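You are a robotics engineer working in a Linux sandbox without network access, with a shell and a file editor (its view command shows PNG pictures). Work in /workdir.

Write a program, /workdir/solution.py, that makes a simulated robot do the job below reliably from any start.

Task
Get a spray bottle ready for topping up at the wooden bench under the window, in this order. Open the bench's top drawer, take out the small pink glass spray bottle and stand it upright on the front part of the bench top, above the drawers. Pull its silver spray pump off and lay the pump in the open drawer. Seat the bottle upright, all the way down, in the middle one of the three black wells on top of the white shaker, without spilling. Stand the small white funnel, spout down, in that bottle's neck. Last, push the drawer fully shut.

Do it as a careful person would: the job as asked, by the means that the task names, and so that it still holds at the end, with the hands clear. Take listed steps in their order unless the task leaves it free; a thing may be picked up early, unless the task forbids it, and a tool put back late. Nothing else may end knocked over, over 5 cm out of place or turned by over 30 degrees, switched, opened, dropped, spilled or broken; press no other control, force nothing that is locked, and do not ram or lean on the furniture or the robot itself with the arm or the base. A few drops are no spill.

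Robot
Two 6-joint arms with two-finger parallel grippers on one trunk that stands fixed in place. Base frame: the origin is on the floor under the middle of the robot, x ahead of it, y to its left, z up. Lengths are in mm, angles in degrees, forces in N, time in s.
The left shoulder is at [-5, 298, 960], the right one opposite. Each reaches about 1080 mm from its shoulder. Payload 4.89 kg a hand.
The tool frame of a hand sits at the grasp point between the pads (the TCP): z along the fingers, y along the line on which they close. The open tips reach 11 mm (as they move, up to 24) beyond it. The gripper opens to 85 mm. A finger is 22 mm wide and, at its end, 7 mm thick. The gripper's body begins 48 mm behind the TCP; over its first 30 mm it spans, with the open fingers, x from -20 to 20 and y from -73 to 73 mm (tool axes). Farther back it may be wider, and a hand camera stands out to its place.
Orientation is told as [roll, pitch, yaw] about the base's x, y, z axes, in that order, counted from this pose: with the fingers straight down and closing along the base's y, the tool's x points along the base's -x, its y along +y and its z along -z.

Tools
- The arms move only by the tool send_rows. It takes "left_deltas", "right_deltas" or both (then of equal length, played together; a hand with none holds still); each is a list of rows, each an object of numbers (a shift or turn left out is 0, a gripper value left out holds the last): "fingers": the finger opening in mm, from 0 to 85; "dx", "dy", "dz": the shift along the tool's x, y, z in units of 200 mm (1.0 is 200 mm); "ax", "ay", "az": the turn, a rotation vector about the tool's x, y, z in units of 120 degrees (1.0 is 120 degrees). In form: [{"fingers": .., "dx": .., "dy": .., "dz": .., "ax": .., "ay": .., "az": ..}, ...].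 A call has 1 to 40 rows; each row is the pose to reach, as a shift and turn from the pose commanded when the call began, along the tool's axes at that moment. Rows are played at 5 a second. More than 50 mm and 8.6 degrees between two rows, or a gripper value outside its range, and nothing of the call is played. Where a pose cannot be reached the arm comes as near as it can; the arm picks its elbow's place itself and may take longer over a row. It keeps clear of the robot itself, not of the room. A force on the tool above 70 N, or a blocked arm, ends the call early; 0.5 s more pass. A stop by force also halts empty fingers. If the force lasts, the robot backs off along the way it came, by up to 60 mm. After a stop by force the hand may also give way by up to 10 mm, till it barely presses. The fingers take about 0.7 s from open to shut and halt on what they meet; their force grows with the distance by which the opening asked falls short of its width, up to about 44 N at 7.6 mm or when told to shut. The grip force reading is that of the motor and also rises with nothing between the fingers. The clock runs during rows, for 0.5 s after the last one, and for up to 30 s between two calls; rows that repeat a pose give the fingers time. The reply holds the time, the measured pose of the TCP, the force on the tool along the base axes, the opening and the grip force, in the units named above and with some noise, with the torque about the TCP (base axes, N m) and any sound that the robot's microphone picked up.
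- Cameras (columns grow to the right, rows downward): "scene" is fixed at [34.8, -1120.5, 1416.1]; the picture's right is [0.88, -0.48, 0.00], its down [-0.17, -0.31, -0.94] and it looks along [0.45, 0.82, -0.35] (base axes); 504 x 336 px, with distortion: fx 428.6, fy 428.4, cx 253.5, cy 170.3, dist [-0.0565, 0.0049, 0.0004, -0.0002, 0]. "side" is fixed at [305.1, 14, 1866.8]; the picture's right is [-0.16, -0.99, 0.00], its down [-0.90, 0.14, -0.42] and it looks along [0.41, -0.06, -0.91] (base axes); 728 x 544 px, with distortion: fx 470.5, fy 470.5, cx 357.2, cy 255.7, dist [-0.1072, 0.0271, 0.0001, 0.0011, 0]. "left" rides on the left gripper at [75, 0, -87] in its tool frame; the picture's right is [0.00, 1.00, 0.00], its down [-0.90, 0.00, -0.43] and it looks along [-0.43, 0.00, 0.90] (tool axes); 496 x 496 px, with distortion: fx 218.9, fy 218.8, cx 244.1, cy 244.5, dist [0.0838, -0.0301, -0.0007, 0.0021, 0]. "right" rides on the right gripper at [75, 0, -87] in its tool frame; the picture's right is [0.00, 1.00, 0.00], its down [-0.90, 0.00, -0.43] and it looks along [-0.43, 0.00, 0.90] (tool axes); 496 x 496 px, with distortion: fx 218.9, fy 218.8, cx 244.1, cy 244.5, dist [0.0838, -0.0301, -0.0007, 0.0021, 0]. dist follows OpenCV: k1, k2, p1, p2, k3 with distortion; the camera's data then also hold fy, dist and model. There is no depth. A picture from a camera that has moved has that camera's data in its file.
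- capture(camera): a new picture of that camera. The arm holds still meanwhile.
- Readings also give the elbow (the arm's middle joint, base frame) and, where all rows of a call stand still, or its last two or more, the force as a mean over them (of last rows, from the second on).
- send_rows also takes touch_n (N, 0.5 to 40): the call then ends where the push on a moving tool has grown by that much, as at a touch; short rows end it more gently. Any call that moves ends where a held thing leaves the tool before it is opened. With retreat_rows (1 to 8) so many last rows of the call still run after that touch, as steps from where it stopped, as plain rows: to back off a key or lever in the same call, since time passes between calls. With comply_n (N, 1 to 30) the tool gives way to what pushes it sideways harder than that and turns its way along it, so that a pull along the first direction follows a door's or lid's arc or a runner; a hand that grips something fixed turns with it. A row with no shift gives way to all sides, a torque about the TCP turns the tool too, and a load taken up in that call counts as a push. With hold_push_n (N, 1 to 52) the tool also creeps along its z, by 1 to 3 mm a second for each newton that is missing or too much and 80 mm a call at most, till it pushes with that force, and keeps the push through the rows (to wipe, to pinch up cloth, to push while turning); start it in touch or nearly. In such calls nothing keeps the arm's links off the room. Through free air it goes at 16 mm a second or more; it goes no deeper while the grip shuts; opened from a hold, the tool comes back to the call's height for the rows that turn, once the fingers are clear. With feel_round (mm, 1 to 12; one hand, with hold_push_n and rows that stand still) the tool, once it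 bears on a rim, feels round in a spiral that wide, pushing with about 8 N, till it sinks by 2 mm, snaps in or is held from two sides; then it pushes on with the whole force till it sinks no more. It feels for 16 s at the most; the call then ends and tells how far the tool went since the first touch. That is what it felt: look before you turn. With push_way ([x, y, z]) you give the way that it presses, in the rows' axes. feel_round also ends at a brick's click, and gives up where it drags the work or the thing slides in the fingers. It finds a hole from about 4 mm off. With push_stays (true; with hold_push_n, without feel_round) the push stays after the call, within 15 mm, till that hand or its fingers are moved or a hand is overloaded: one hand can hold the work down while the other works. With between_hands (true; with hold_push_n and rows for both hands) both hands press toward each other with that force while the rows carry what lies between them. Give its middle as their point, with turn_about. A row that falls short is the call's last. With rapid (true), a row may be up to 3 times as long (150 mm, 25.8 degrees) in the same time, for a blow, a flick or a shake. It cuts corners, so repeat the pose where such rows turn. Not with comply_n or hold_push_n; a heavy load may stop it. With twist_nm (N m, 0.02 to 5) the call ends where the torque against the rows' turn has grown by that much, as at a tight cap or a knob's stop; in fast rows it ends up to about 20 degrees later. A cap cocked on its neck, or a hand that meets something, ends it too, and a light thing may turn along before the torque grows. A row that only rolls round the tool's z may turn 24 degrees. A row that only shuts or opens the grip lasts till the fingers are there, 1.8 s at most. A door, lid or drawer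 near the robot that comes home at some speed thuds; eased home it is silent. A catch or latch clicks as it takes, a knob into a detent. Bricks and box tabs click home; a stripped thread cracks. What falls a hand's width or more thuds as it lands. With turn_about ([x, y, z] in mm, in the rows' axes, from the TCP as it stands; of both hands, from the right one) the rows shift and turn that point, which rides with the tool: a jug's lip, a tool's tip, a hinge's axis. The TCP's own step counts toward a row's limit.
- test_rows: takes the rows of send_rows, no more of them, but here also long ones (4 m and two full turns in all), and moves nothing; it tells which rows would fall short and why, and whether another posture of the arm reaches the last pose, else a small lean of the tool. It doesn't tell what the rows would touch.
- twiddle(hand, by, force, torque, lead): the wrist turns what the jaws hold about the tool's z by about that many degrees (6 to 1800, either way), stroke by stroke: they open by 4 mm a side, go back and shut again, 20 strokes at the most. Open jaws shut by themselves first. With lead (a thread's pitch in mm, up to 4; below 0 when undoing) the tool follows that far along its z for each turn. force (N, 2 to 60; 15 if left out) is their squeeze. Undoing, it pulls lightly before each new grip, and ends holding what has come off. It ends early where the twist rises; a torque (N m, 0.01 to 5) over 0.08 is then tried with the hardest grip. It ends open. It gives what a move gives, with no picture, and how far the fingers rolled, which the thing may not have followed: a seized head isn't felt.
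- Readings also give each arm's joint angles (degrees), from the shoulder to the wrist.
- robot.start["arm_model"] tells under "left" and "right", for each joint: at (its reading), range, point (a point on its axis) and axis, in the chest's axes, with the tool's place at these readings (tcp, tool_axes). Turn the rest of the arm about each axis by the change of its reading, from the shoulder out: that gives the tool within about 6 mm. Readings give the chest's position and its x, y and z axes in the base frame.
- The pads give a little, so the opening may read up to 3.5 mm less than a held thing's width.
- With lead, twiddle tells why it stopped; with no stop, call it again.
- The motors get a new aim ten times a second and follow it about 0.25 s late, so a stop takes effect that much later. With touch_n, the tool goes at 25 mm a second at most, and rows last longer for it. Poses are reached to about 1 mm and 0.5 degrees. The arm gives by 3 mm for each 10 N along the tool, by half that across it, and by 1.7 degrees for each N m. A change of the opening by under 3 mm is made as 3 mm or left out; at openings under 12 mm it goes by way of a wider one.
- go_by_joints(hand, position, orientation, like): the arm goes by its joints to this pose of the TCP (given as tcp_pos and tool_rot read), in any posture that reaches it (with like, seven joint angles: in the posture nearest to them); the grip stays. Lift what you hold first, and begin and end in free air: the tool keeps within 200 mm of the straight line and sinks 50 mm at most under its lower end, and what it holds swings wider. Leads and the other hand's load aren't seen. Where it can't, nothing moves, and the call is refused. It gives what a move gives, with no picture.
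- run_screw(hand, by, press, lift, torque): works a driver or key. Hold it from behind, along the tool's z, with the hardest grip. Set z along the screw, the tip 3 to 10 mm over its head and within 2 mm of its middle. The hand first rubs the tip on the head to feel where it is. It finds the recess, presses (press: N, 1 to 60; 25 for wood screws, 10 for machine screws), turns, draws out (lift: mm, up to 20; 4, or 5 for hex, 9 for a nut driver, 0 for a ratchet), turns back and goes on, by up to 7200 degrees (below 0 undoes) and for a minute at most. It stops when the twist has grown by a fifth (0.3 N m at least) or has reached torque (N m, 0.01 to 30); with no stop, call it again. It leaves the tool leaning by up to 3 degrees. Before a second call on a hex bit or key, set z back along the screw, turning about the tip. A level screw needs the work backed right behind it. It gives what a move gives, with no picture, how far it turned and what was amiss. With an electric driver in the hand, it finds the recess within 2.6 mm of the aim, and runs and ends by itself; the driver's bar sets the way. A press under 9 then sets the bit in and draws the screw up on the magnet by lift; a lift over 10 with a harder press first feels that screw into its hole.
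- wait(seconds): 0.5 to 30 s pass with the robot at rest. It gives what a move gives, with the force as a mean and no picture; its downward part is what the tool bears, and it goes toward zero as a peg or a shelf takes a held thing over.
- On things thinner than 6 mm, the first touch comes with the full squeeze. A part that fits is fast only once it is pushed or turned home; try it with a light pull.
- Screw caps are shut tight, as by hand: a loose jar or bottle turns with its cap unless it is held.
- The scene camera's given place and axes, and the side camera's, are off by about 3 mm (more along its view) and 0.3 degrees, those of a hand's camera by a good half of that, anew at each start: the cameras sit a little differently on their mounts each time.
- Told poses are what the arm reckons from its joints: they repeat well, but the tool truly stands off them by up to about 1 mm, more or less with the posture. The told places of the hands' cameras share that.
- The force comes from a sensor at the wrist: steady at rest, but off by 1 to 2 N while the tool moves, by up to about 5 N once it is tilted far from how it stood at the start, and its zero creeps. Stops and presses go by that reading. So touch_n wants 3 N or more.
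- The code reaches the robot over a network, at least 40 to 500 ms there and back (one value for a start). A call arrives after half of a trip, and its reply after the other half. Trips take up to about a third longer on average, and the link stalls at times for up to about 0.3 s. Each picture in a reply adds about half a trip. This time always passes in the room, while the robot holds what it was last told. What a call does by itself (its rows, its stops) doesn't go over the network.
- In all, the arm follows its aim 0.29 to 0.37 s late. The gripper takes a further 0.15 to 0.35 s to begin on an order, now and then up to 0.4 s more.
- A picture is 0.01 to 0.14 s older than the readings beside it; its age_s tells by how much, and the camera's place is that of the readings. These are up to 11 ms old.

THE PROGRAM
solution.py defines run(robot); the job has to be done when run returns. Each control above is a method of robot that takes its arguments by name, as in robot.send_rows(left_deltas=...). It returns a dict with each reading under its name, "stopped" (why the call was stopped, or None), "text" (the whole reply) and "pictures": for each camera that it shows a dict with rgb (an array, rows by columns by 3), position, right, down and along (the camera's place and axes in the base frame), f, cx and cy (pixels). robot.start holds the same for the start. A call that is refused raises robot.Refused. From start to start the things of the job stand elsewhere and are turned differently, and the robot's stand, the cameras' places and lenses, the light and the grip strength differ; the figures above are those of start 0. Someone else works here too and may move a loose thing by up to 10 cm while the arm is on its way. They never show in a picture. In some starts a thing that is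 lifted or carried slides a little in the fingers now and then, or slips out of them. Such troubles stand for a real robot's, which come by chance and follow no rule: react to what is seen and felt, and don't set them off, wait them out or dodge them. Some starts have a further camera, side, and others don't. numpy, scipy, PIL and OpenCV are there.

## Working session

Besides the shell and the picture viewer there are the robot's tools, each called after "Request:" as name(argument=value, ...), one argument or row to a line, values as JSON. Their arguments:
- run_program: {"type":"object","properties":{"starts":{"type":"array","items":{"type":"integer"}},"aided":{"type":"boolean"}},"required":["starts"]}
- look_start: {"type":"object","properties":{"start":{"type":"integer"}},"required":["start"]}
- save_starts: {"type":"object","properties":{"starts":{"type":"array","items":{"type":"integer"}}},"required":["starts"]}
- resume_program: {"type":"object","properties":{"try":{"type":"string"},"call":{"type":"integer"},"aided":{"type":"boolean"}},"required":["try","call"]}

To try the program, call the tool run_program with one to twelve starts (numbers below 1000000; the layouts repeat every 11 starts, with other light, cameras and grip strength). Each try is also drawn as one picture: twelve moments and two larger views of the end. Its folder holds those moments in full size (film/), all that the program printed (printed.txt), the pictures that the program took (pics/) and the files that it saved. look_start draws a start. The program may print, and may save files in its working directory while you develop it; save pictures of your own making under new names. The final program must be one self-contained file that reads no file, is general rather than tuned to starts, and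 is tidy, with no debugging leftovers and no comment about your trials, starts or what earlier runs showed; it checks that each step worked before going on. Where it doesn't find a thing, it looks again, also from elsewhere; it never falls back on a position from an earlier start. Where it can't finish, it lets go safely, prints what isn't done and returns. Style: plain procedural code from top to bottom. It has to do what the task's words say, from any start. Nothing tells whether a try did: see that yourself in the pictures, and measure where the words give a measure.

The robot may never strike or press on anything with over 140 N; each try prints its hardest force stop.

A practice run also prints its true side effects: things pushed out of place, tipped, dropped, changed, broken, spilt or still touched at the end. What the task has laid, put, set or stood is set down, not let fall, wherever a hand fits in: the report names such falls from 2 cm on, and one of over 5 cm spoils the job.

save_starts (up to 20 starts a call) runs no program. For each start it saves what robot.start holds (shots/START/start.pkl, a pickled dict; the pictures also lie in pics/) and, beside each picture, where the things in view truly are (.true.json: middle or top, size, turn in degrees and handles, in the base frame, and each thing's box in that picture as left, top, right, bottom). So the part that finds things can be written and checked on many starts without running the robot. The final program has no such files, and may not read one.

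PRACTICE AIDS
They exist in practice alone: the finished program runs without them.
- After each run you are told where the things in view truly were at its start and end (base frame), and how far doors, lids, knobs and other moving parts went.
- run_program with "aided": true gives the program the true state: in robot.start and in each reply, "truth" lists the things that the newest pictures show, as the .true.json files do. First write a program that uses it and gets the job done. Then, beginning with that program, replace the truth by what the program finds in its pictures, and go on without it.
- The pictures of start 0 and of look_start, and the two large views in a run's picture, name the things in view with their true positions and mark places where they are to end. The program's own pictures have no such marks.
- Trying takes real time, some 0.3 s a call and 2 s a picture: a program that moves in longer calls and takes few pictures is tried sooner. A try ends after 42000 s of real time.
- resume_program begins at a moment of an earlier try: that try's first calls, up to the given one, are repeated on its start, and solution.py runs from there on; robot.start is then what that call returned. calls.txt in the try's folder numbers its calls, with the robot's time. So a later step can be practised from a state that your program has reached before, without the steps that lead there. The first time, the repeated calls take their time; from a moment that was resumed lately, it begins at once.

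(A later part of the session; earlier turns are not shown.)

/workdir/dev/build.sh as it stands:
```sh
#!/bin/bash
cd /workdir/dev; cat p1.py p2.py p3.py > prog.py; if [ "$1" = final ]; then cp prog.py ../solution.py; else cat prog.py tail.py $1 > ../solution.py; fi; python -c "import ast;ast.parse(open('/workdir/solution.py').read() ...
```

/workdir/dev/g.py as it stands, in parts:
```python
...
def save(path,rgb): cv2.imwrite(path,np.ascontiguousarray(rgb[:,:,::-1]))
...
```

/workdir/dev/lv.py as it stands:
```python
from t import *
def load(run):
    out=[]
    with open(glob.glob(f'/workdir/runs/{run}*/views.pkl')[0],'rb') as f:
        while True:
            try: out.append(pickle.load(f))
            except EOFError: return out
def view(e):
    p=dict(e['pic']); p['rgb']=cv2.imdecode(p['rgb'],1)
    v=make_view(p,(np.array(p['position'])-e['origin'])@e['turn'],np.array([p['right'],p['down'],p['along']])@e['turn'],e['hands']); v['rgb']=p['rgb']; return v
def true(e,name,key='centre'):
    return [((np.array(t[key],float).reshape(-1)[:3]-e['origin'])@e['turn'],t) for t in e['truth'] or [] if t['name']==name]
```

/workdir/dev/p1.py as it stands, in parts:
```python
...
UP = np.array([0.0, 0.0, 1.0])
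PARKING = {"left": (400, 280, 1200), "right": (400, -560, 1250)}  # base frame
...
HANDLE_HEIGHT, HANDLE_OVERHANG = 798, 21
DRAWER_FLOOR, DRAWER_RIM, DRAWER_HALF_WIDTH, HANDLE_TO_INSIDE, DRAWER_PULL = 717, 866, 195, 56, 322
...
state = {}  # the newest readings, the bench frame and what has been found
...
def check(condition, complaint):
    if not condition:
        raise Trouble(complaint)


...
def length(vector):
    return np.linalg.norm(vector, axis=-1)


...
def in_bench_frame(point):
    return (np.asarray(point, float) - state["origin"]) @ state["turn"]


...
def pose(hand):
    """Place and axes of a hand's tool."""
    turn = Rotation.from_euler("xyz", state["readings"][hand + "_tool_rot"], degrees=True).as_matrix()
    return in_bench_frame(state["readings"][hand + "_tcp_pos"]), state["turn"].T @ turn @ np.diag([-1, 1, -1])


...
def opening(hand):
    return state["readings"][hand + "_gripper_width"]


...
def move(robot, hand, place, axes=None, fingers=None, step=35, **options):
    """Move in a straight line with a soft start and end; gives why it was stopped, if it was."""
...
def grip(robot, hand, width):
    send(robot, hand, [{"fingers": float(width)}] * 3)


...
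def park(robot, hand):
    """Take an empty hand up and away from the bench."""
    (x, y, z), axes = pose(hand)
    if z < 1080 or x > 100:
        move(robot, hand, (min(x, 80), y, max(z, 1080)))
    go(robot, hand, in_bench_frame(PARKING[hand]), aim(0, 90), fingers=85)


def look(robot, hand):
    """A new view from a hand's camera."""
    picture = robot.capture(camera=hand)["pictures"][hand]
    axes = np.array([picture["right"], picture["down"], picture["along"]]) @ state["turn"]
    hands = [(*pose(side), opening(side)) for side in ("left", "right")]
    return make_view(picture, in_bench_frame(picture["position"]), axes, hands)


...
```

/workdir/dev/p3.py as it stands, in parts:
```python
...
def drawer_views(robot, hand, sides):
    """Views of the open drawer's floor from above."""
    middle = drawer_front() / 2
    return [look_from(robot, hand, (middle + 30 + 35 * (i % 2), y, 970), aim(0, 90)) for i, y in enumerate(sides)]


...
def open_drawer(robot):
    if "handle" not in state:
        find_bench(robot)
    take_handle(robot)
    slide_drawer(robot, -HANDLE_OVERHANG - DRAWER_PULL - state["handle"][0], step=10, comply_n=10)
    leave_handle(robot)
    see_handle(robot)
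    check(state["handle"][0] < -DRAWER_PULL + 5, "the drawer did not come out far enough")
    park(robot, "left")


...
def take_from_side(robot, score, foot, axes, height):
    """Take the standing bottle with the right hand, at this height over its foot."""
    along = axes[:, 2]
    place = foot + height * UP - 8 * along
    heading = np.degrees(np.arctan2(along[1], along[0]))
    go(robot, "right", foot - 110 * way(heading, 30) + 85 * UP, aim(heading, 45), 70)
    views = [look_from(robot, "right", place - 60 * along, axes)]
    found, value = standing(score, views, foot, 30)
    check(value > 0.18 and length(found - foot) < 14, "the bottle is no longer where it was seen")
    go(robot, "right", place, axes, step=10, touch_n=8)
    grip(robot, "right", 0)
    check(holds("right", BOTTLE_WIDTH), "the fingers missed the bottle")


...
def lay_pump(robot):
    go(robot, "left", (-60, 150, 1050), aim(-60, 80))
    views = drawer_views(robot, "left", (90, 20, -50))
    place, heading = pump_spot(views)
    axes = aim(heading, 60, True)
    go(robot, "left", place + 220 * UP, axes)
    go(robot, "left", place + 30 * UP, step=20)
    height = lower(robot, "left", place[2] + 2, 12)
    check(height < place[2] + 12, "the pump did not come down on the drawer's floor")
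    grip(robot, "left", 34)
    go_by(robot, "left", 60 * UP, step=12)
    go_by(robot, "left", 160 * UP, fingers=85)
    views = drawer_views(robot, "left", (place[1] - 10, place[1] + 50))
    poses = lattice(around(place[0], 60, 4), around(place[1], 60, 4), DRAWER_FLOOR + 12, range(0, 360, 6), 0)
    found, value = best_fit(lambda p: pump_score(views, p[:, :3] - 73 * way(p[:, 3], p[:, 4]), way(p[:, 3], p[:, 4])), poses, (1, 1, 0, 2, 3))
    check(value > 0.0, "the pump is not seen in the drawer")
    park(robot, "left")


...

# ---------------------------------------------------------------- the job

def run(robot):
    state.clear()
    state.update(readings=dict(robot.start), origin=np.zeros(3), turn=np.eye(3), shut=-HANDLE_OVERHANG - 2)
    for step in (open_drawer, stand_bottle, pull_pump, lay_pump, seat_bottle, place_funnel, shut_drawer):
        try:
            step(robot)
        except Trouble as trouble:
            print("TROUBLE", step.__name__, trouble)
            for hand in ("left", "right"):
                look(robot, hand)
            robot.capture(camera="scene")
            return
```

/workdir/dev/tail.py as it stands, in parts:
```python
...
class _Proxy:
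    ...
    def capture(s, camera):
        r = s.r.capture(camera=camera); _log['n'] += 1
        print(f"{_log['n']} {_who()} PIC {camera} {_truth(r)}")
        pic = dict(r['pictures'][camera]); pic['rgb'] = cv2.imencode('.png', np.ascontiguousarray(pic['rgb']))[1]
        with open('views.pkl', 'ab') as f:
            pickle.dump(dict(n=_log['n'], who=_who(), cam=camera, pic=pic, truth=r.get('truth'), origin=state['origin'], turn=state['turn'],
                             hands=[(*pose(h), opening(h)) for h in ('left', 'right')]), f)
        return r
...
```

```bash
cd /workdir; cut -c1-190 runs/013_start1/printed.txt | sed -n 8,125p | sed 's/| funnel.*//; s/<[a-z_]*<[a-z_]*//'
```

```text
7 see_handle l t18.8 [-94.3  44.7 891.4] F[ 1.7 -0.6 -2.1] w26.0/0.0
8 see_handle PIC left handle [-23.    4.8 798. ] now 0.0 
    = best_fit see_handle [-22.    0.7 798.    0. ] score 0.68 (0.0s)
9 take_handle<open_drawer l t21.6 [-51.1  30.7 832.6] F[ 1.4 -0.7 -1.9] w26.0/0.0
10 take_handle<open_drawer l t24.8 [-26.5  18.  803.6] F[ 2.1  0.  -2.5] w26.0/0.0
11 grip l t26.8 [-26.1  18.  804. ] F[ 3.9  0.1 -0.5] w9.6/22.0
12 slide_drawer<open_drawer l t35.1 [-343.1   19.6  803.9] F[11.7 -1.6 -2.7] w9.6/21.9
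13 grip l t37.5 [-343.1   19.6  803.9] F[ 2.5  0.  -2.5] w26.4/0.1
14 back_off l t39.9 [-376.5   36.5  840.6] F[ 2.3 -0.9 -3.1] w26.4/0.0
15 see_handle<open_drawer l t41.5 [-411.3   44.9  891.1] F[ 2.  -0.4 -3.1] w26.4/0.0
16 see_handle<open_drawer PIC left handle [-340.     6.1  798. ] now 317.0 
    = best_fit see_handle<open_drawer [-338.9    1.6  798.     0. ] score 0.71 (0.0s)
17 park<open_drawer l t44.6 [-411.7   44.8 1070. ] F[ 1.6  0.  -3.2] w26.4/0.1 >> ['left hand out of reach, approached as far as the arm can: row 7 (row 7: the arm would meet the other arm; 
18 park<open_drawer l t49.2 [-280.8  536.2 1199.4] F[ 0.4 -0.5 -0.5] w85.2/0.0
19 drawer_views r t53.2 [-111.3  -79.9  969.6] F[-0.4  0.5  0.2] w85.2/0.0
20 drawer_views PIC right flacon [-109.1  -12.9  754. ] y-180.0 t0 
21 drawer_views r t56.3 [-76.5  -0.2 969.9] F[-0.2  0.4  0.2] w85.2/0.1
22 drawer_views PIC right flacon [-109.1  -12.9  754. ] y-180.0 t0 
23 drawer_views r t59.1 [-111.7   79.6  970.5] F[ 0.3  0.2 -0.2] w85.2/0.0
24 drawer_views PIC right flacon [-109.1  -12.9  754. ] y-180.0 t0 
    = best_fit find_bottle [-107.6  -15.   717. ] score 0.44 (1.7s)
25 hover r t64.2 [-108.5  -15.   846.9] F[-0.5  1.1 -0.4] w64.4/0.1
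26 hover PIC right flacon [-109.1  -12.9  754. ] y-180.0 t0 
    = best_fit standing [-108.2  -14.1  717. ] score 0.44 (0.3s)
27 carry_to_front r t66.5 [-108.2  -14.1  840.9] F[-0.1  1.1  0.4] w64.0/0.1
28 carry_to_front r t70.8 [-107.8  -13.8  771. ] F[-0.1  0.7  0.6] w64.0/0.1
29 grip r t73.0 [-107.7  -13.7  771.1] F[-0.3  0.1  0.4] w40.0/22.1
30 carry_to_front r t76.8 [-108.7  -15.   986.3] F[ 0.6  0.1 -1.1] w40.0/21.5
31 carry_to_front r t80.1 [ 49.8  59.9 981.8] F[ 0.   0.1 -1.3] w40.0/21.9
32 lower r t83.6 [ 49.4  60.  953.9] F[0.  0.4 0.8] w40.0/21.9 >> ["stopped in row 13 (right hand): the force on the tool changed by as much as was asked; the 
33 grip r t86.0 [ 49.4  60.  953.9] F[-0.2  0.4  0.3] w66.4/0.1
34 carry_to_front r t88.9 [  49.5   60.3 1033.8] F[0.  0.4 0.2] w66.4/0.1
35 hover r t90.4 [  49.9   59.1 1035.7] F[0.3 0.2 0.1] w70.4/0.1
36 hover PIC right flacon [ 48.3  59.4 937. ] y180.0 t0 
    = best_fit standing [ 49.2  58.8 900. ] score 0.43 (0.4s)
37 hover r t93.0 [  50.1   59.6 1034.4] F[0.1 0.1 0. ] w70.4/0.1
38 hover PIC right flacon [ 48.3  59.4 937. ] y180.0 t0 
    = best_fit standing [ 48.8  59.  900. ] score 0.44 (0.6s)
39 take_from_side<pull_pump r t97.3 [ -29.4    4.  1040.1] F[-1.2 -1.3 -0.5] w70.4/0.1
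40 take_from_side<pull_pump r t99.8 [ -1.8  23.2 951.9] F[-1.1 -1.4 -0.6] w70.4/0.0
41 take_from_side<pull_pump PIC right flacon [ 48.3  59.4 937. ] y180.0 t0 
    = best_fit standing [ 54.6  62.4 900. ] score 0.33 (0.1s)
42 take_from_side<pull_pump r t104.3 [ 42.6  55.1 927.1] F[-1.7 -1.4 -0.8] w70.4/0.1
43 grip r t106.5 [ 42.4  55.1 927. ] F[-1.5 -1.9 -0.5] w39.2/21.8
44 pull_pump l t111.5 [  49.3  125.4 1083.4] F[ 1.7  2.8 -1.5] w40.4/0.2 other F[-2.2 -1.2 -0.7] w39.2/22.7
45 pull_pump l t113.7 [  48.4  105.  1009.2] F[ 2.   2.7 -2.1] w40.4/0.1 other F[-2.2 -0.8 -0.7] w39.2/21.5
46 pull_pump l t117.1 [ 48.8  68.1 983.5] F[ 1.5  2.6 -2. ] w40.4/0.0 other F[-1.8 -0.8 -1. ] w39.2/21.8
47 grip<pull_pump l t119.0 [ 48.9  68.1 983.5] F[ 2.   2.6 -2.1] w23.6/22.1 other F[-2.4 -1.1 -0.5] w39.2/22.4
48 pull_pump l t122.7 [  48.1   67.3 1003.1] F[ 1.3  2.  -2.8] w23.6/21.6 other F[-1.8 -1.6 -0.5] w39.2/21.7 >> ['heard: pop']
49 pull_pump l t125.7 [  48.7   68.2 1068.5] F[ 2.3  1.9 -3. ] w23.6/21.4 other F[-1.9 -1.2 -0.8] w39.2/21.9
50 pull_pump l t128.1 [  48.7  198.3 1068.8] F[ 2.1  1.6 -2.1] w23.6/21.5 other F[-1.9 -0.8 -0.6] w39.2/22.1
51 lower<pull_pump r t129.5 [ 42.4  55.2 927. ] F[-1.5 -1.2 -0.1] w39.2/21.7 other F[ 1.9  1.3 -2.4] w23.6/22.0 >> ["stopped in row 3 (right hand): the force on the tool changed by as much a
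52 grip<pull_pump r t131.8 [ 42.4  55.2 927. ] F[-1.8 -0.9 -0.6] w70.4/0.1 other F[ 1.9  1.5 -2.3] w23.6/21.8
53 back_off<pull_pump r t134.5 [-10.   18.2 955.2] F[-1.7 -1.3 -1.3] w70.4/0.1 other F[ 1.6  1.6 -2.5] w23.6/21.9
54 park<pull_pump r t136.8 [  -9.7   18.5 1079.9] F[-2.3 -0.8 -1.4] w70.4/0.0 other F[ 1.8  1.7 -2.2] w23.6/21.6
55 park<pull_pump r t141.2 [-284.4 -304.6 1249.8] F[-0.2  0.6 -0.1] w85.2/0.0 other F[ 1.9  1.7 -2.9] w23.6/21.7
56 lay_pump l t144.4 [ -60.1  149.6 1049.9] F[ 1.3  0.7 -0.6] w23.6/22.3
57 drawer_views<lay_pump l t147.9 [-111.6   90.4  970.4] F[ 0.9  0.4 -0.4] w23.6/21.8
58 drawer_views<lay_pump PIC left flacon [ 48.3  59.4 937. ] y180.0 t0 
59 drawer_views<lay_pump l t150.8 [-76.4  20.  970.3] F[ 0.5  0.7 -0.6] w23.6/21.6
60 drawer_views<lay_pump PIC left flacon [ 48.3  59.4 937. ] y180.0 t0 
61 drawer_views<lay_pump l t153.7 [-111.4  -49.9  968.8] F[ 0.6  0.2 -1.1] w23.6/22.0
62 drawer_views<lay_pump PIC left flacon [ 48.3  59.4 937. ] y180.0 t0 
    = pump_spot lay_pump (array([-134.9,  -52. ,  741. ]), np.float64(-70.0)) (0.7s)
63 lay_pump l t160.0 [-134.9  -52.2  961.5] F[ 2.   0.5 -1.6] w23.6/21.8
64 lay_pump l t163.6 [-134.9  -52.7  771.6] F[ 1.6  1.3 -2. ] w23.6/21.9
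65 lower<lay_pump l t166.9 [-134.6  -53.   744.3] F[ 1.2  0.6 -0.9] w23.6/22.0 >> ["stopped in row 12 (left hand): the force on the tool changed by as much as was asked; the commanded pose n
66 grip<lay_pump l t169.3 [-134.6  -53.   744.3] F[ 1.2  0.4 -1.9] w34.0/0.1
67 lay_pump l t171.9 [-135.   -52.8  804.5] F[ 2.   0.4 -2.3] w34.0/0.0
68 lay_pump l t174.6 [-135.   -52.   963.9] F[ 1.5  0.7 -3. ] w85.2/0.1
69 drawer_views<lay_pump l t179.0 [-114.2  -60.2  968.8] F[ 0.7 -0.5 -0.2] w85.2/0.0 >> ['left hand out of reach, approached as far as the arm can: row 17 (row 17: joint 3 at its end (1 is a
70 drawer_views<lay_pump PIC left flacon [ 48.3  59.4 937. ] y180.0 t0 
71 drawer_views<lay_pump l t181.3 [-76.2  -2.  970.4] F[ 0.2 -0.4 -1.6] w85.2/0.0
72 drawer_views<lay_pump PIC left flacon [ 48.3  59.4 937. ] y180.0 t0 
    = best_fit lay_pump [-145.6  -34.9  729.   106.    15. ] score 0.38 (3.2s)
73 park<lay_pump l t186.8 [ -76.6   -1.4 1025.7] F[ 1.9  0.1 -1.5] w85.2/0.0 >> ['left hand out of reach, approached as far as the arm can: row 3 (row 3: joint 3 at its end (1 is at the shou
74 park<lay_pump l t192.1 [-280.1  536.2 1200.3] F[ 0.6 -0.3 -0.5] w85.2/0.0
75 find_well<seat_bottle r t196.8 [ 130.2   59.8 1199.7] F[ 0.1 -1.  -0.3] w85.2/0.0
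76 find_well<seat_bottle PIC right flacon [ 48.3  59.4 937. ] y180.0 t0 | well [288.4  93.4 984. ] 
    = best_fit find_well<seat_bottle [ 286.5   91.  1020.     0. ] score 0.71 (0.7s)
77 find_well<seat_bottle r t200.1 [ 216.2   91.1 1149.1] F[-0.3 -0.8  0. ] w85.2/0.0
78 find_well<seat_bottle PIC right flacon [ 48.3  59.4 937. ] y180.0 t0 | well [288.4  93.4 984. ] 
    = refine find_well<seat_bottle [ 288.    91.8 1020.     0. ] score 0.68 (0.0s)
79 find_well<seat_bottle r t203.2 [  89.7   92.  1150.3] F[ 0.4 -0.4 -0.2] w85.2/0.1
80 hover r t205.6 [  48.6   58.2 1035.8] F[-0.3 -0.4  0.3] w70.4/0.2
81 hover PIC right flacon [ 48.3  59.4 937. ] y180.0 t0 
    = best_fit standing [ 49.8  58.  900. ] score 0.46 (0.4s)
82 take_from_side<seat_bottle r t209.5 [ -43.9   41.3 1040.2] F[-0.5 -1.3 -0.4] w70.4/0.2
83 take_from_side<seat_bottle r t211.7 [-10.8  47.5 982.9] F[-1.6 -1.9 -0.5] w70.4/0.0
84 take_from_side<seat_bottle PIC right flacon [ 48.3  59.4 937. ] y180.0 t0 
    = best_fit standing [ 59.2  59.1 900. ] score 0.36 (0.1s)
85 take_from_side<seat_bottle r t216.3 [ 42.7  56.3 957.2] F[-1.1 -2.  -0.9] w70.4/0.0
86 grip r t219.2 [ 42.5  56.3 957.4] F[-1.3 -1.2  2. ] w39.2/21.6
87 seat_bottle PIC right flacon [ 49.3  57.4 938. ] y178.0 t1 
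    = best_fit held<seat_bottle [-2.  -1.5  2.5  0.   1.   0. ] score 0.37 (0.1s)
    = held seat_bottle [ 52.1  56.9 900.8] axis [0.017, 0.003, 1.0] score 0.37 (0.1s)
88 seat_bottle r t222.1 [ 42.8  56.2 982. ] F[-1.2 -1.  -2. ] w39.2/22.2
89 seat_bottle r t225.3 [  42.8   56.9 1095.2] F[-1.2 -1.9 -1.5] w39.2/21.9
90 seat_bottle r t229.5 [ 280.1   90.7 1094.5] F[-1.4 -1.6 -1.4] w39.2/22.3
91 seat_bottle PIC right flacon [ 286.4   91.4 1075. ] y178.0 t1 
    = best_fit held<seat_bottle [-1.4 -1.9  1.5  0.   2.2  0. ] score 0.38 (0.3s)
    = held seat_bottle [ 287.3   90.6 1037.8] axis [0.039, 0.007, 0.999] score 0.38 (0.3s)
92 lower<seat_bottle r t235.8 [ 280.4   90.5 1041.1] F[-0.5 -1.6  0.4] w39.2/21.2 >> ["stopped in row 22 (right hand): the force on the tool changed by as much as was asked; the commanded po
93 grip<seat_bottle r t237.9 [ 280.4   90.5 1041.1] F[-1.2 -1.7  0. ] w58.4/0.0
94 seat_bottle r t240.7 [ 226.6   80.6 1076.5] F[-1.  -1.4  0.3] w58.4/0.0
95 see_seated<seat_bottle r t243.4 [ 243.1  101.7 1133.8] F[ 0.  -1.3  0.1] w70.4/0.0
96 see_seated<seat_bottle PIC right flacon [ 286.4   92.4 1021. ] y178.0 t0 
97 see_seated<seat_bottle r t246.6 [ 243.    67.  1134.2] F[-0.8 -0.3 -0.7] w70.4/0.0
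98 see_seated<seat_bottle PIC right flacon [ 286.4   92.4 1021. ] y178.0 t0 
    = best_fit standing [287.1  90.6 984. ] score 0.38 (0.0s)
    = refine see_seated<seat_bottle [289.1  90.9 982.5] score 0.39 (0.1s)
99 park<seat_bottle r t250.1 [  79.9   66.4 1134.1] F[-0.9 -0.7  0.1] w70.4/0.1
100 park<seat_bottle r t254.9 [-283.6 -303.1 1249.5] F[-0.2  0.6  0.7] w85.2/0.0
101 find_funnel l t258.9 [  40.   299.5 1130.3] F[ 0.5 -0.3 -0.8] w85.2/0.1
102 find_funnel PIC left flacon [ 286.4   92.4 1021. ] y178.0 t0 
103 find_funnel l t261.7 [  39.8  380.5 1130.4] F[ 1.  -0.8 -0.7] w85.2/0.1
104 find_funnel PIC left flacon [ 286.4   92.4 1021. ] y178.0 t0 
    = best_fit find_funnel [ 90.8 269.  900. ] score 0.53 (0.6s)
```

View /workdir/runs/013_start1/film.png

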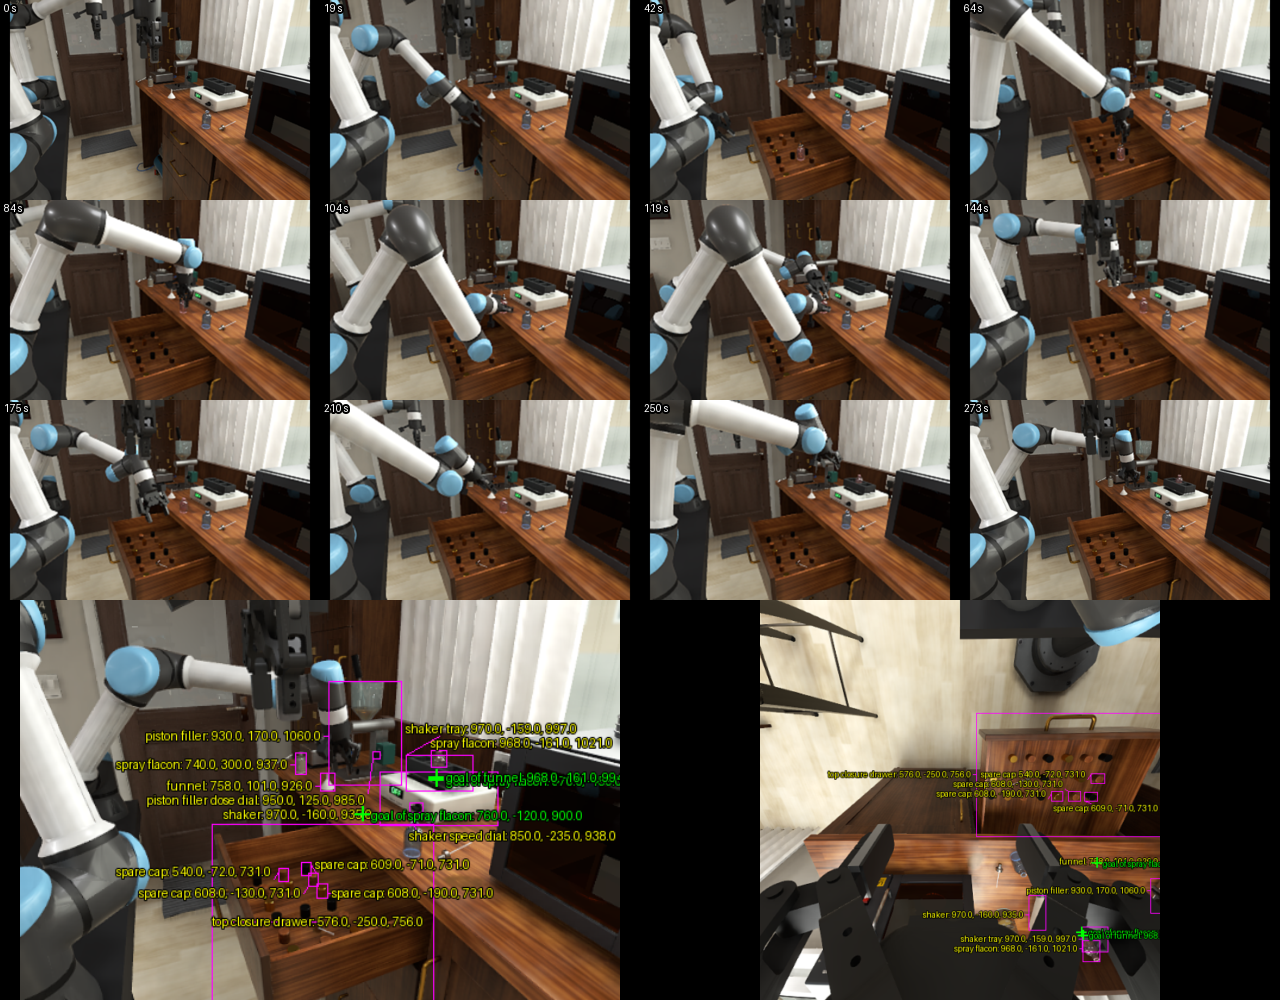

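```bash
cd /workdir/dev; python - <<'E'
s=open('p3.py').read()
s=s[:s.index('# ---------------------------------------------------------------- the job')]+'''# ---------------------------------------------------------------- the job

def clear_hands(robot):
    for hand in ("left", "right"):
        place, axes = pose(hand)
        if length(place - in_bench_frame(PARKING[hand])) > 20:
            grip(robot, hand, min(85, max(26, opening(hand) + 15)))
            move(robot, hand, place - 50 * axes[:, 2] + 10 * UP, step=15)
            park(robot, hand)


STEPS = (open_drawer, stand_bottle, pull_pump, lay_pump, seat_bottle, place_funnel, shut_drawer)


def run(robot):
    state.update(readings=dict(robot.start), origin=np.zeros(3), turn=np.eye(3), shut=-HANDLE_OVERHANG - 2)
    state.update(globals().get("PRESET", {}))
    for step in STEPS:
        for _ in range(3):
            try:
                step(robot)
                break
            except Trouble as trouble:
                print("TROUBLE", step.__name__, trouble)
                for hand in ("left", "right"):
                    look(robot, hand)
                robot.capture(camera="scene")
                clear_hands(robot)
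        else:
            return
'''
s=s.replace('''    check(state["handle"][0] < -DRAWER_PULL + 5, "the drawer did not come out far enough")
''','''    check(state["handle"][0] < -DRAWER_PULL + 5, "the drawer did not come out far enough")
    move(robot, "left", state["handle"] + (-20, 200, 250))
''')
s=s.replace("place = foot + height * UP - 8 * along","place = foot + height * UP - 10 * along")
s=s.replace("(middle + 30 + 35 * (i % 2), y, 970)","(middle + 30 + 30 * (i % 2), y, 955)")
s=s.replace('''drawer_views(robot, "left", (place[1] - 10, place[1] + 50))''','''drawer_views(robot, "left", (0, 80))''')
open('p3.py','w').write(s)
E
cat > pre.py <<'E'
from lv import *
import sys
e=load(sys.argv[1])[-1]
print("\nPRESET=dict(origin=np.array(%s),turn=np.array(%s),%s)\nSTEPS=STEPS[%s:]"%(e['origin'].tolist(),e['turn'].tolist(),sys.argv[3],sys.argv[2]))
E
./build.sh; python pre.py 013 5 "handle=np.array([-338.9,0,798]),seated=np.array([287.1,90.6,984]),well=np.array([288,91.8,984])" > preset.py; ./build.sh preset.py; sed -n 98,101p ../runs/013_start1/calls.txt
```

```text
98 247.1 s capture
99 250.1 s send_rows
100 254.9 s send_rows
101 258.9 s send_rows
```

Request:
resume_program(
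  try="runs/013_start1",
  call=100,
  aided=true,
)

```text
start 1: the program ran to its end; ended at 465 s after 95 calls; force stops 0; side effects: none; picture: runs/014_start1/film.png
truly, at the start (base frame, mm): top closure drawer middle [893.0, -250.0, 756.0], slid to 0.0 (shut 0.0, open 354.0); bottling bench front top [760.0, -120.0, 900.0], turned -90.0 degrees; shaker middle well top [970.0, -160.0, 984.0], turned -90.0 degrees; funnel middle [775.0, 22.0, 926.0], turned 28.0 degrees; spray flacon middle [740.0, -370.0, 937.0], turned -180.0 degrees; spray pump middle [809.0, -422.0, 919.0], turned -90.0 degrees; laser engraver door middle [819.0, -641.0, 1039.0], turned to 0.0 degrees (shut 0.0, open 110.0)
truly, at the end (base frame, mm): top closure drawer middle [893.0, -250.0, 756.0], slid to 0.0 (shut 0.0, open 354.0); spray flacon middle [968.0, -161.0, 1021.0], turned 178.0 degrees; bottling bench front top [760.0, -120.0, 900.0], turned -90.0 degrees; shaker middle well top [970.0, -159.0, 984.0], turned -90.0 degrees; funnel middle [972.0, -159.0, 1061.0], turned 36.0 degrees; spray flacon middle [740.0, 300.0, 937.0], turned -180.0 degrees; spray pump middle [719.0, 437.0, 919.0], turned -90.0 degrees
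truly, parts that move: top closure drawer slides from 0 (shut) to 354 (open) mm: 0 at the start, 0 to 317 on the way, 0 at the end; laser engraver door turns from 0 (shut) to 110 (open) degrees: 0 at the start, 0 to 0 on the way, 0 at the end; shaker speed dial turns from 0 (shut) to 180 (open) degrees: 0 at the start, 0 to 0 on the way, 0 at the end; shaker tray slides from 0 (shut) to 12 (open) mm: 0 at the start, -0.6 to 0 on the way, -0.6 at the end; middle closure drawer slides from 0 (shut) to 354 (open) mm: 0 at the start, 0 to 0 on the way, 0 at the end; piston filler dose dial turns from 0 (shut) to 180 (open) degrees: 90 at the start, 90 to 90 on the way, 90 at the end; piston filler lever turns from 0 (shut) to 65 (open) degrees: -0 at the start, -0 to -0 on the way, -0 at the end; air rinser valve plate slides from 0 (shut) to 5 (open) mm: -0 at the start, -0 to -0 on the way, -0 at the end
 2.1  0.7 -2.8] w20.4/0.0
75 place_funnel PIC left flacon [ 286.4   92.4 1021. ] y178.0 t0 | funnel [ 290.4   94.4 1061. ] y36.0 t175
76 place_funnel PIC right flacon [ 286.4   92.4 1021. ] y178.0 t0 | funnel [ 290.4   94.4 1061. ] y36.0 t175
77 place_funnel l t404.5 [ 202.7  228.9 1197.5] F[ 2.2  1.  -3.5] w20.4/0.0 other F[-1.2 -1.2 -1.1] w64.4/0.0
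78 park<place_funnel l t407.0 [  79.1  229.1 1196.9] F[ 3.3  0.5 -3.1] w20.4/0.1 other F[-1.4 -1.2 -0.8] w64.4/0.1
79 park<place_funnel l t411.4 [-278.8  536.7 1198.9] F[ 1.1  0.3 -0.5] w85.2/0.1 other F[-0.5 -1.  -0.2] w64.4/0.1
80 park<place_funnel r t414.3 [  79.9   82.3 1140.1] F[-0.8 -1.6 -1.1] w64.4/0.1
81 park<place_funnel r t419.1 [-283.3 -303.5 1251.4] F[-0.2  0.8  0.2] w85.2/0.1
82 shut_drawer l t423.1 [-278.   150.  1119.3] F[ 0.4  1.3 -0.3] w85.2/0.0
83 see_handle<take_handle<shut_drawer l t427.7 [-412.5   45.2  891. ] F[ 2.3 -0.2 -2.6] w26.0/0.1
84 see_handle<take_handle<shut_drawer PIC left handle [-340.     6.1  798. ] now 317.0 | flacon [ 286.4   92.4 1021. ] y178.0 t0 | funnel [ 290.4   94.4 1061. ] y36.0 t175 | y pump [-133.3  -75.8  736. ] y22.0 t110
    = best_fit see_handle<take_handle<shut_drawer [-339.8    1.9  798.     0. ] score 0.72 (0.0s)
85 take_handle<shut_drawer l t430.6 [-368.2   31.2  833.2] F[ 1.5 -0.1 -2.2] w26.0/0.0
86 take_handle<shut_drawer l t433.7 [-344.5   17.7  803.7] F[ 2.6  0.1 -2.3] w26.0/0.2
87 grip<take_handle<shut_drawer l t435.8 [-343.7   17.8  804.7] F[ 4.6 -0.4 -0.9] w9.6/21.9
88 slide_drawer<shut_drawer l t443.4 [-55.4  16.4 804.5] F[-4.7  2.1 -0.8] w9.6/22.0
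89 slide_drawer<shut_drawer l t450.1 [-24.9  15.9 802.8] F[ 2.2  0.1 -3.3] w9.6/21.4 >> ["stopped in row 29 (left hand): the force on the tool changed by as much as was asked; the commanded pose now lies on the row's line, as far along as the tool got"]
90 grip<leave_handle<shut_drawer l t452.1 [-24.9  15.9 802.8] F[ 2.3  0.5 -3. ] w26.4/0.1
91 back_off<leave_handle<shut_drawer l t454.4 [-54.7  32.7 839.2] F[ 3.2 -0.1 -3.5] w26.4/0.1
92 see_handle<shut_drawer l t456.0 [-93.9  45.  891.2] F[ 2.9 -0.2 -2.5] w26.4/0.0
93 see_handle<shut_drawer PIC left handle [-23.    4.8 798. ] now 0.0 | flacon [ 286.4   92.4 1021. ] y178.0 t0 | funnel [ 290.4   94.4 1061. ] y36.0 t175
    = best_fit see_handle<shut_drawer [-22.4   0.6 798.    0. ] score 0.71 (0.1s)
94 park<shut_drawer l t459.6 [ -94.3   44.8 1079.9] F[ 2.2 -0.4 -3. ] w26.4/0.1
95 park<shut_drawer l t464.5 [-278.3  536.4 1200. ] F[ 0.6 -0.5 -1. ] w85.2/0.0
```

```bash
cd /workdir; cut -c1-230 runs/014_start1/printed.txt | sed -n 22,112p | sed 's/flacon [^|]*| //; s/<[a-z_]*<[a-z_]*//; s/<place_funnel//'
cd dev; cat > show.py <<'E'
from lv import *
import sys
run=sys.argv[1]; E=load(run); ns=[int(a) for a in sys.argv[3:]]; sc=float(sys.argv[2])
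ims=[]
for e in E:
    if e['n'] in ns or not ns:
        im=cv2.imdecode(e['pic']['rgb'],1); c=np.zeros((496,496,3),np.uint8); c[:im.shape[0],:496]=im[:496,:496]; im=cv2.resize(c,None,fx=sc,fy=sc,interpolation=cv2.INTER_AREA if sc<1 else cv2.INTER_CUBIC)
        cv2.putText(im,f"{e['n']} {e['cam']} {e['who'][:22]}",(3,12),0,.4,(0,255,0)); ims.append(im)
k=int(2000//ims[0].shape[1]); ims+=[ims[0]*0]*(-len(ims)%k if len(ims)>k else 0)
save('m.png',np.vstack([np.hstack(ims[i:i+k]) for i in range(0,len(ims),k)]))
E
python show.py 014 0.66
```

```text
17 find_funnel l t286.9 [  39.8  299.2 1129.2] F[ 0.4  0.1 -0.9] w84.8/0.0
18 find_funnel PIC left funnel [ 77.6 355.3 926. ] y26.0 t0
19 find_funnel l t289.9 [  40.   380.1 1130.6] F[ 1.   0.2 -0.6] w84.8/0.1
20 find_funnel PIC left funnel [ 77.6 355.3 926. ] y26.0 t0
    = best_fit find_funnel [ 76.2 348.6 900. ] score 0.56 (0.6s)
21 hover l t293.5 [  76.6  347.7 1035.2] F[ 0.9 -0.3 -0.4] w40.0/0.1
22 hover PIC left funnel [ 77.6 355.3 926. ] y26.0 t0
    = best_fit standing [ 75.6 348.6 900. ] score 0.50 (0.1s)
23 take_funnel PIC left funnel [ 77.6 355.3 926. ] y26.0 t0
    = tab_heading take_funnel 36.0 (0.0s)
24 take_funnel l t297.7 [ 60.7 338.  997.4] F[ 1.9 -1.2  0. ] w40.0/0.1
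25 take_funnel PIC left funnel [ 77.6 355.3 926. ] y26.0 t0
    = best_fit standing [ 75.9 353.8 900. ] score 0.79 (0.0s)
    = best_fit standing [ 75.4 352.1 900. ] score 0.61 (0.0s)
26 take_funnel l t301.7 [ 71.5 350.1 953.8] F[ 0.6 -1.  -0.8] w40.0/0.0
27 grip l t303.7 [ 71.4 350.1 953.8] F[ 1.  -1.2 -1.1] w13.6/0.1
28 grip l t305.8 [ 71.3 350.  954.1] F[ 0.9 -0.7 -0.5] w7.6/17.7
29 hand_over l t308.4 [  71.3  349.7 1023.7] F[ 1.3 -0.4 -0.6] w7.6/17.7
30 hand_over l t311.1 [  49.9  259.9 1040.5] F[ 1.   0.1 -0.6] w7.6/17.3
31 hand_over l t315.9 [  85.3  233.1 1025.5] F[ 2.5  1.9 -2.3] w7.6/17.6
32 hand_over l t317.6 [ 85.3 213.3 996.3] F[ 2.9  2.  -2.3] w7.6/17.8
33 hand_over r t322.1 [  55.5   29.9 1135.6] F[-1.7  0.9 -0.6] w70.4/0.0 other F[ 2.4  1.6 -2.4] w7.6/17.8
34 hand_over r t324.5 [  84.2  104.9 1037.9] F[-1.9  0.9 -0.8] w70.4/0.0 other F[ 2.2  2.1 -1.8] w7.6/18.0
35 hand_over PIC left funnel [ 85.8 187.3 984. ] y33.0 t83
36 hand_over PIC right funnel [ 85.8 187.3 984. ] y33.0 t83
    = best_fit held [-1.2 -0.6 -1.4  0.   3.   0. ] score 0.69 (0.1s)
    = held hand_over [ 85.6 161.5 987.3] axis [0.004, 0.998, 0.066] score 0.69 (0.1s)
37 hand_over r t327.5 [  85.2  139.8 1006.9] F[-1.6 -0.1 -1.1] w62.4/0.1 other F[ 2.7  1.9 -2.2] w7.6/17.8
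38 hand_over r t329.9 [ 85.7 162.7 987.8] F[-1.5  0.8 -0.9] w62.4/0.0 other F[ 2.5  2.1 -2.2] w7.6/18.1
39 grip r t332.1 [ 85.7 162.6 987.8] F[-1.   0.9 -1.4] w55.2/0.1 other F[ 2.6  2.3 -2.4] w7.6/17.9
40 grip r t333.9 [ 85.7 162.6 987.8] F[-1.4  0.4 -1.1] w51.2/0.1 other F[ 2.3  2.1 -2.1] w7.6/17.7
41 grip r t335.4 [ 85.6 162.6 987.8] F[-1.8  0.8 -0.9] w47.2/0.1 other F[ 3.1  2.4 -2.5] w7.6/17.6
42 grip r t337.0 [ 85.5 162.5 987.8] F[-2.   0.6 -0.8] w46.8/5.4 other F[ 3.1  2.5 -2.3] w7.6/17.8
43 grip l t339.0 [ 85.3 213.5 996.4] F[ 2.4  2.2 -2.2] w13.2/0.1 other F[-1.1  0.8 -0.9] w45.6/2.4
44 grip l t341.0 [ 85.4 213.5 996.4] F[ 2.4  2.2 -2.1] w26.0/0.1 other F[-1.3  0.9 -0.8] w45.6/2.6
45 back_off l t343.6 [  84.9  277.2 1025.8] F[ 2.3  1.8 -2.5] w26.0/0.1 other F[-1.6  0.7 -0.9] w45.6/2.6
46 park l t345.2 [  80.   276.6 1080. ] F[ 2.8  2.2 -3.1] w26.0/0.2 other F[-1.4  0.7 -0.7] w45.6/1.6
47 park l t350.0 [-280.2  536.5 1199.4] F[ 1.4 -0.2 -1.3] w85.2/0.0 other F[-2.2  0.5  0. ] w45.6/2.1
48 place_funnel r t352.5 [  85.5  162.5 1067.7] F[-2.7  0.9 -1.2] w45.6/1.9
49 place_funnel r t358.3 [ 130.3   90.6 1137.8] F[-0.9 -1.1 -0.5] w45.6/2.6
50 place_funnel l t363.4 [ 202.6  228.5 1196.2] F[ 2.6  1.5 -3.4] w20.4/0.0 other F[-0.5 -1.4 -0.5] w45.6/1.9
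51 place_funnel l t365.8 [ 262.3  188.5 1166.8] F[ 2.6  0.5 -2.9] w20.4/0.1 other F[-0.5 -1.4 -0.1] w45.6/2.0
52 place_funnel r t369.6 [ 286.9   90.4 1125.1] F[-1.2 -1.2 -0.2] w45.6/2.4 other F[ 2.8  0.5 -2.8] w20.4/0.1
53 place_funnel PIC left funnel [ 292.4   92.4 1100. ] y31.0 t177
    = best_fit aligned [ 1.6 -0.1] score 0.31 (0.1s)
    = refine aligned [ 1.6 -0.8] score 0.50 (0.0s)
54 place_funnel PIC right funnel [ 292.4   92.4 1100. ] y31.0 t177
    = best_fit aligned [0.4 0.8] score 0.45 (0.1s)
    = refine aligned [0.4 0.8] score 0.70 (0.0s)
    = best_fit held [ 1.  -0.9 -2.5  4.2 -1.5  3.5] score 0.57 (0.9s)
    = held place_funnel [ 285.4   88.6 1127.3] axis [0.024, -0.006, -1.0] score 0.57 (0.9s)
55 place_funnel r t373.3 [ 287.9   92.6 1114.2] F[-1.2 -1.  -0.2] w45.6/2.5 other F[ 2.5  0.1 -2.7] w20.4/0.2
56 place_funnel PIC left funnel [ 292.4   95.4 1089. ] y31.0 t175
    = best_fit aligned [ 1.5 -0.6] score 0.31 (0.1s)
    = refine aligned [ 1.7 -0.8] score 0.49 (0.0s)
57 place_funnel PIC right funnel [ 292.4   95.4 1089. ] y31.0 t175
    = best_fit aligned [-0.2  0.4] score 0.44 (0.1s)
    = refine aligned [ 0.1 -0.7] score 0.69 (0.0s)
    = best_fit held [-0.4 -1.8  0.2 -0.5  0.2 -0.8] score 0.59 (0.4s)
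    = held place_funnel [ 287.4   89.3 1116.4] axis [-0.001, 0.001, -1.0] score 0.59 (0.4s)
58 place_funnel r t376.5 [ 288.6   94.1 1112.3] F[-0.7 -1.4  0.2] w45.6/2.9 other F[ 2.7  0.3 -3. ] w20.4/0.0
59 place_funnel PIC left funnel [ 293.4   96.4 1087. ] y31.0 t175
    = best_fit aligned [ 1.3 -0.6] score 0.29 (0.1s)
    = refine aligned [1.4 0. ] score 0.46 (0.0s)
60 place_funnel PIC right funnel [ 293.4   96.4 1088. ] y31.0 t175
    = best_fit aligned [-0.6 -0.1] score 0.44 (0.1s)
    = refine aligned [-0.4  0.3] score 0.68 (0.0s)
    = best_fit held [-0.8  1.  -0.2 -8.  -0.2 -8. ] score 0.59 (1.6s)
    = held place_funnel [ 288.1   91.9 1115.3] axis [0.003, 0.007, -1.0] score 0.59 (1.6s)
61 place_funnel r t381.0 [ 287.    92.7 1111.5] F[-0.8 -1.5 -0.5] w45.6/3.0 other F[ 2.3  0.9 -3. ] w20.4/0.1
62 place_funnel PIC left funnel [ 291.4   95.4 1087. ] y31.0 t175
    = best_fit aligned [ 1.7 -0.8] score 0.29 (0.1s)
    = refine aligned [ 1.6 -0.8] score 0.47 (0.0s)
63 place_funnel PIC right funnel [ 291.4   95.4 1087. ] y31.0 t175
    = best_fit aligned [-0.8  0.1] score 0.40 (0.1s)
    = refine aligned [-0.8  0. ] score 0.59 (0.0s)
    = best_fit held [-0.2 -0.1 -0.4  3.  -0.5  3. ] score 0.56 (0.6s)
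    = held place_funnel [ 286.5   90.4 1114.9] axis [0.007, -0.001, -1.0] score 0.56 (0.6s)
64 place_funnel r t384.6 [ 286.9   92.7 1109.5] F[-0.8 -0.9 -0.9] w45.6/1.9 other F[ 2.   0.7 -2.9] w20.4/0.1
65 place_funnel r t387.0 [ 287.5   93.2 1099. ] F[-1.6 -1.4 -0.2] w45.6/2.5 other F[ 2.4  0.3 -2.8] w20.4/0.0
66 place_funnel PIC left funnel [ 292.4   95.4 1074. ] y31.0 t175
67 place_funnel PIC right funnel [ 292.4   95.4 1074. ] y31.0 t175
68 place_funnel r t391.1 [ 287.3   92.9 1083.5] F[-0.8 -0.8  1.1] w45.2/1.5 other F[ 2.5  0.6 -2.8] w20.4/0.1
69 place_funnel PIC left funnel [ 290.4   94.4 1061. ] y36.0 t175
70 place_funnel PIC right funnel [ 290.4   94.4 1061. ] y36.0 t175
71 grip r t393.9 [ 287.3   92.9 1083.5] F[-1.3 -1.   0. ] w48.0/0.1 other F[ 2.4  0.5 -3. ] w20.4/0.0
72 grip r t395.9 [ 287.3   92.8 1083.6] F[-1.1 -0.7 -0.1] w52.0/0.1 other F[ 2.3  0.3 -2.6] w20.4/0.1
73 grip r t398.0 [ 287.3   92.9 1083.5] F[-0.9 -0.9 -0.1] w64.4/0.0 other F[ 2.4  0.6 -2.6] w20.4/0.2
74 place_funnel r t401.1 [ 258.6   82.  1140.5] F[-1.3 -1.2 -0.5] w64.4/0.1 other F[ 2.1  0.7 -2.8] w20.4/0.0
75 place_funnel PIC left funnel [ 290.4   94.4 1061. ] y36.0 t175
76 place_funnel PIC right funnel [ 290.4   94.4 1061. ] y36.0 t175
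```

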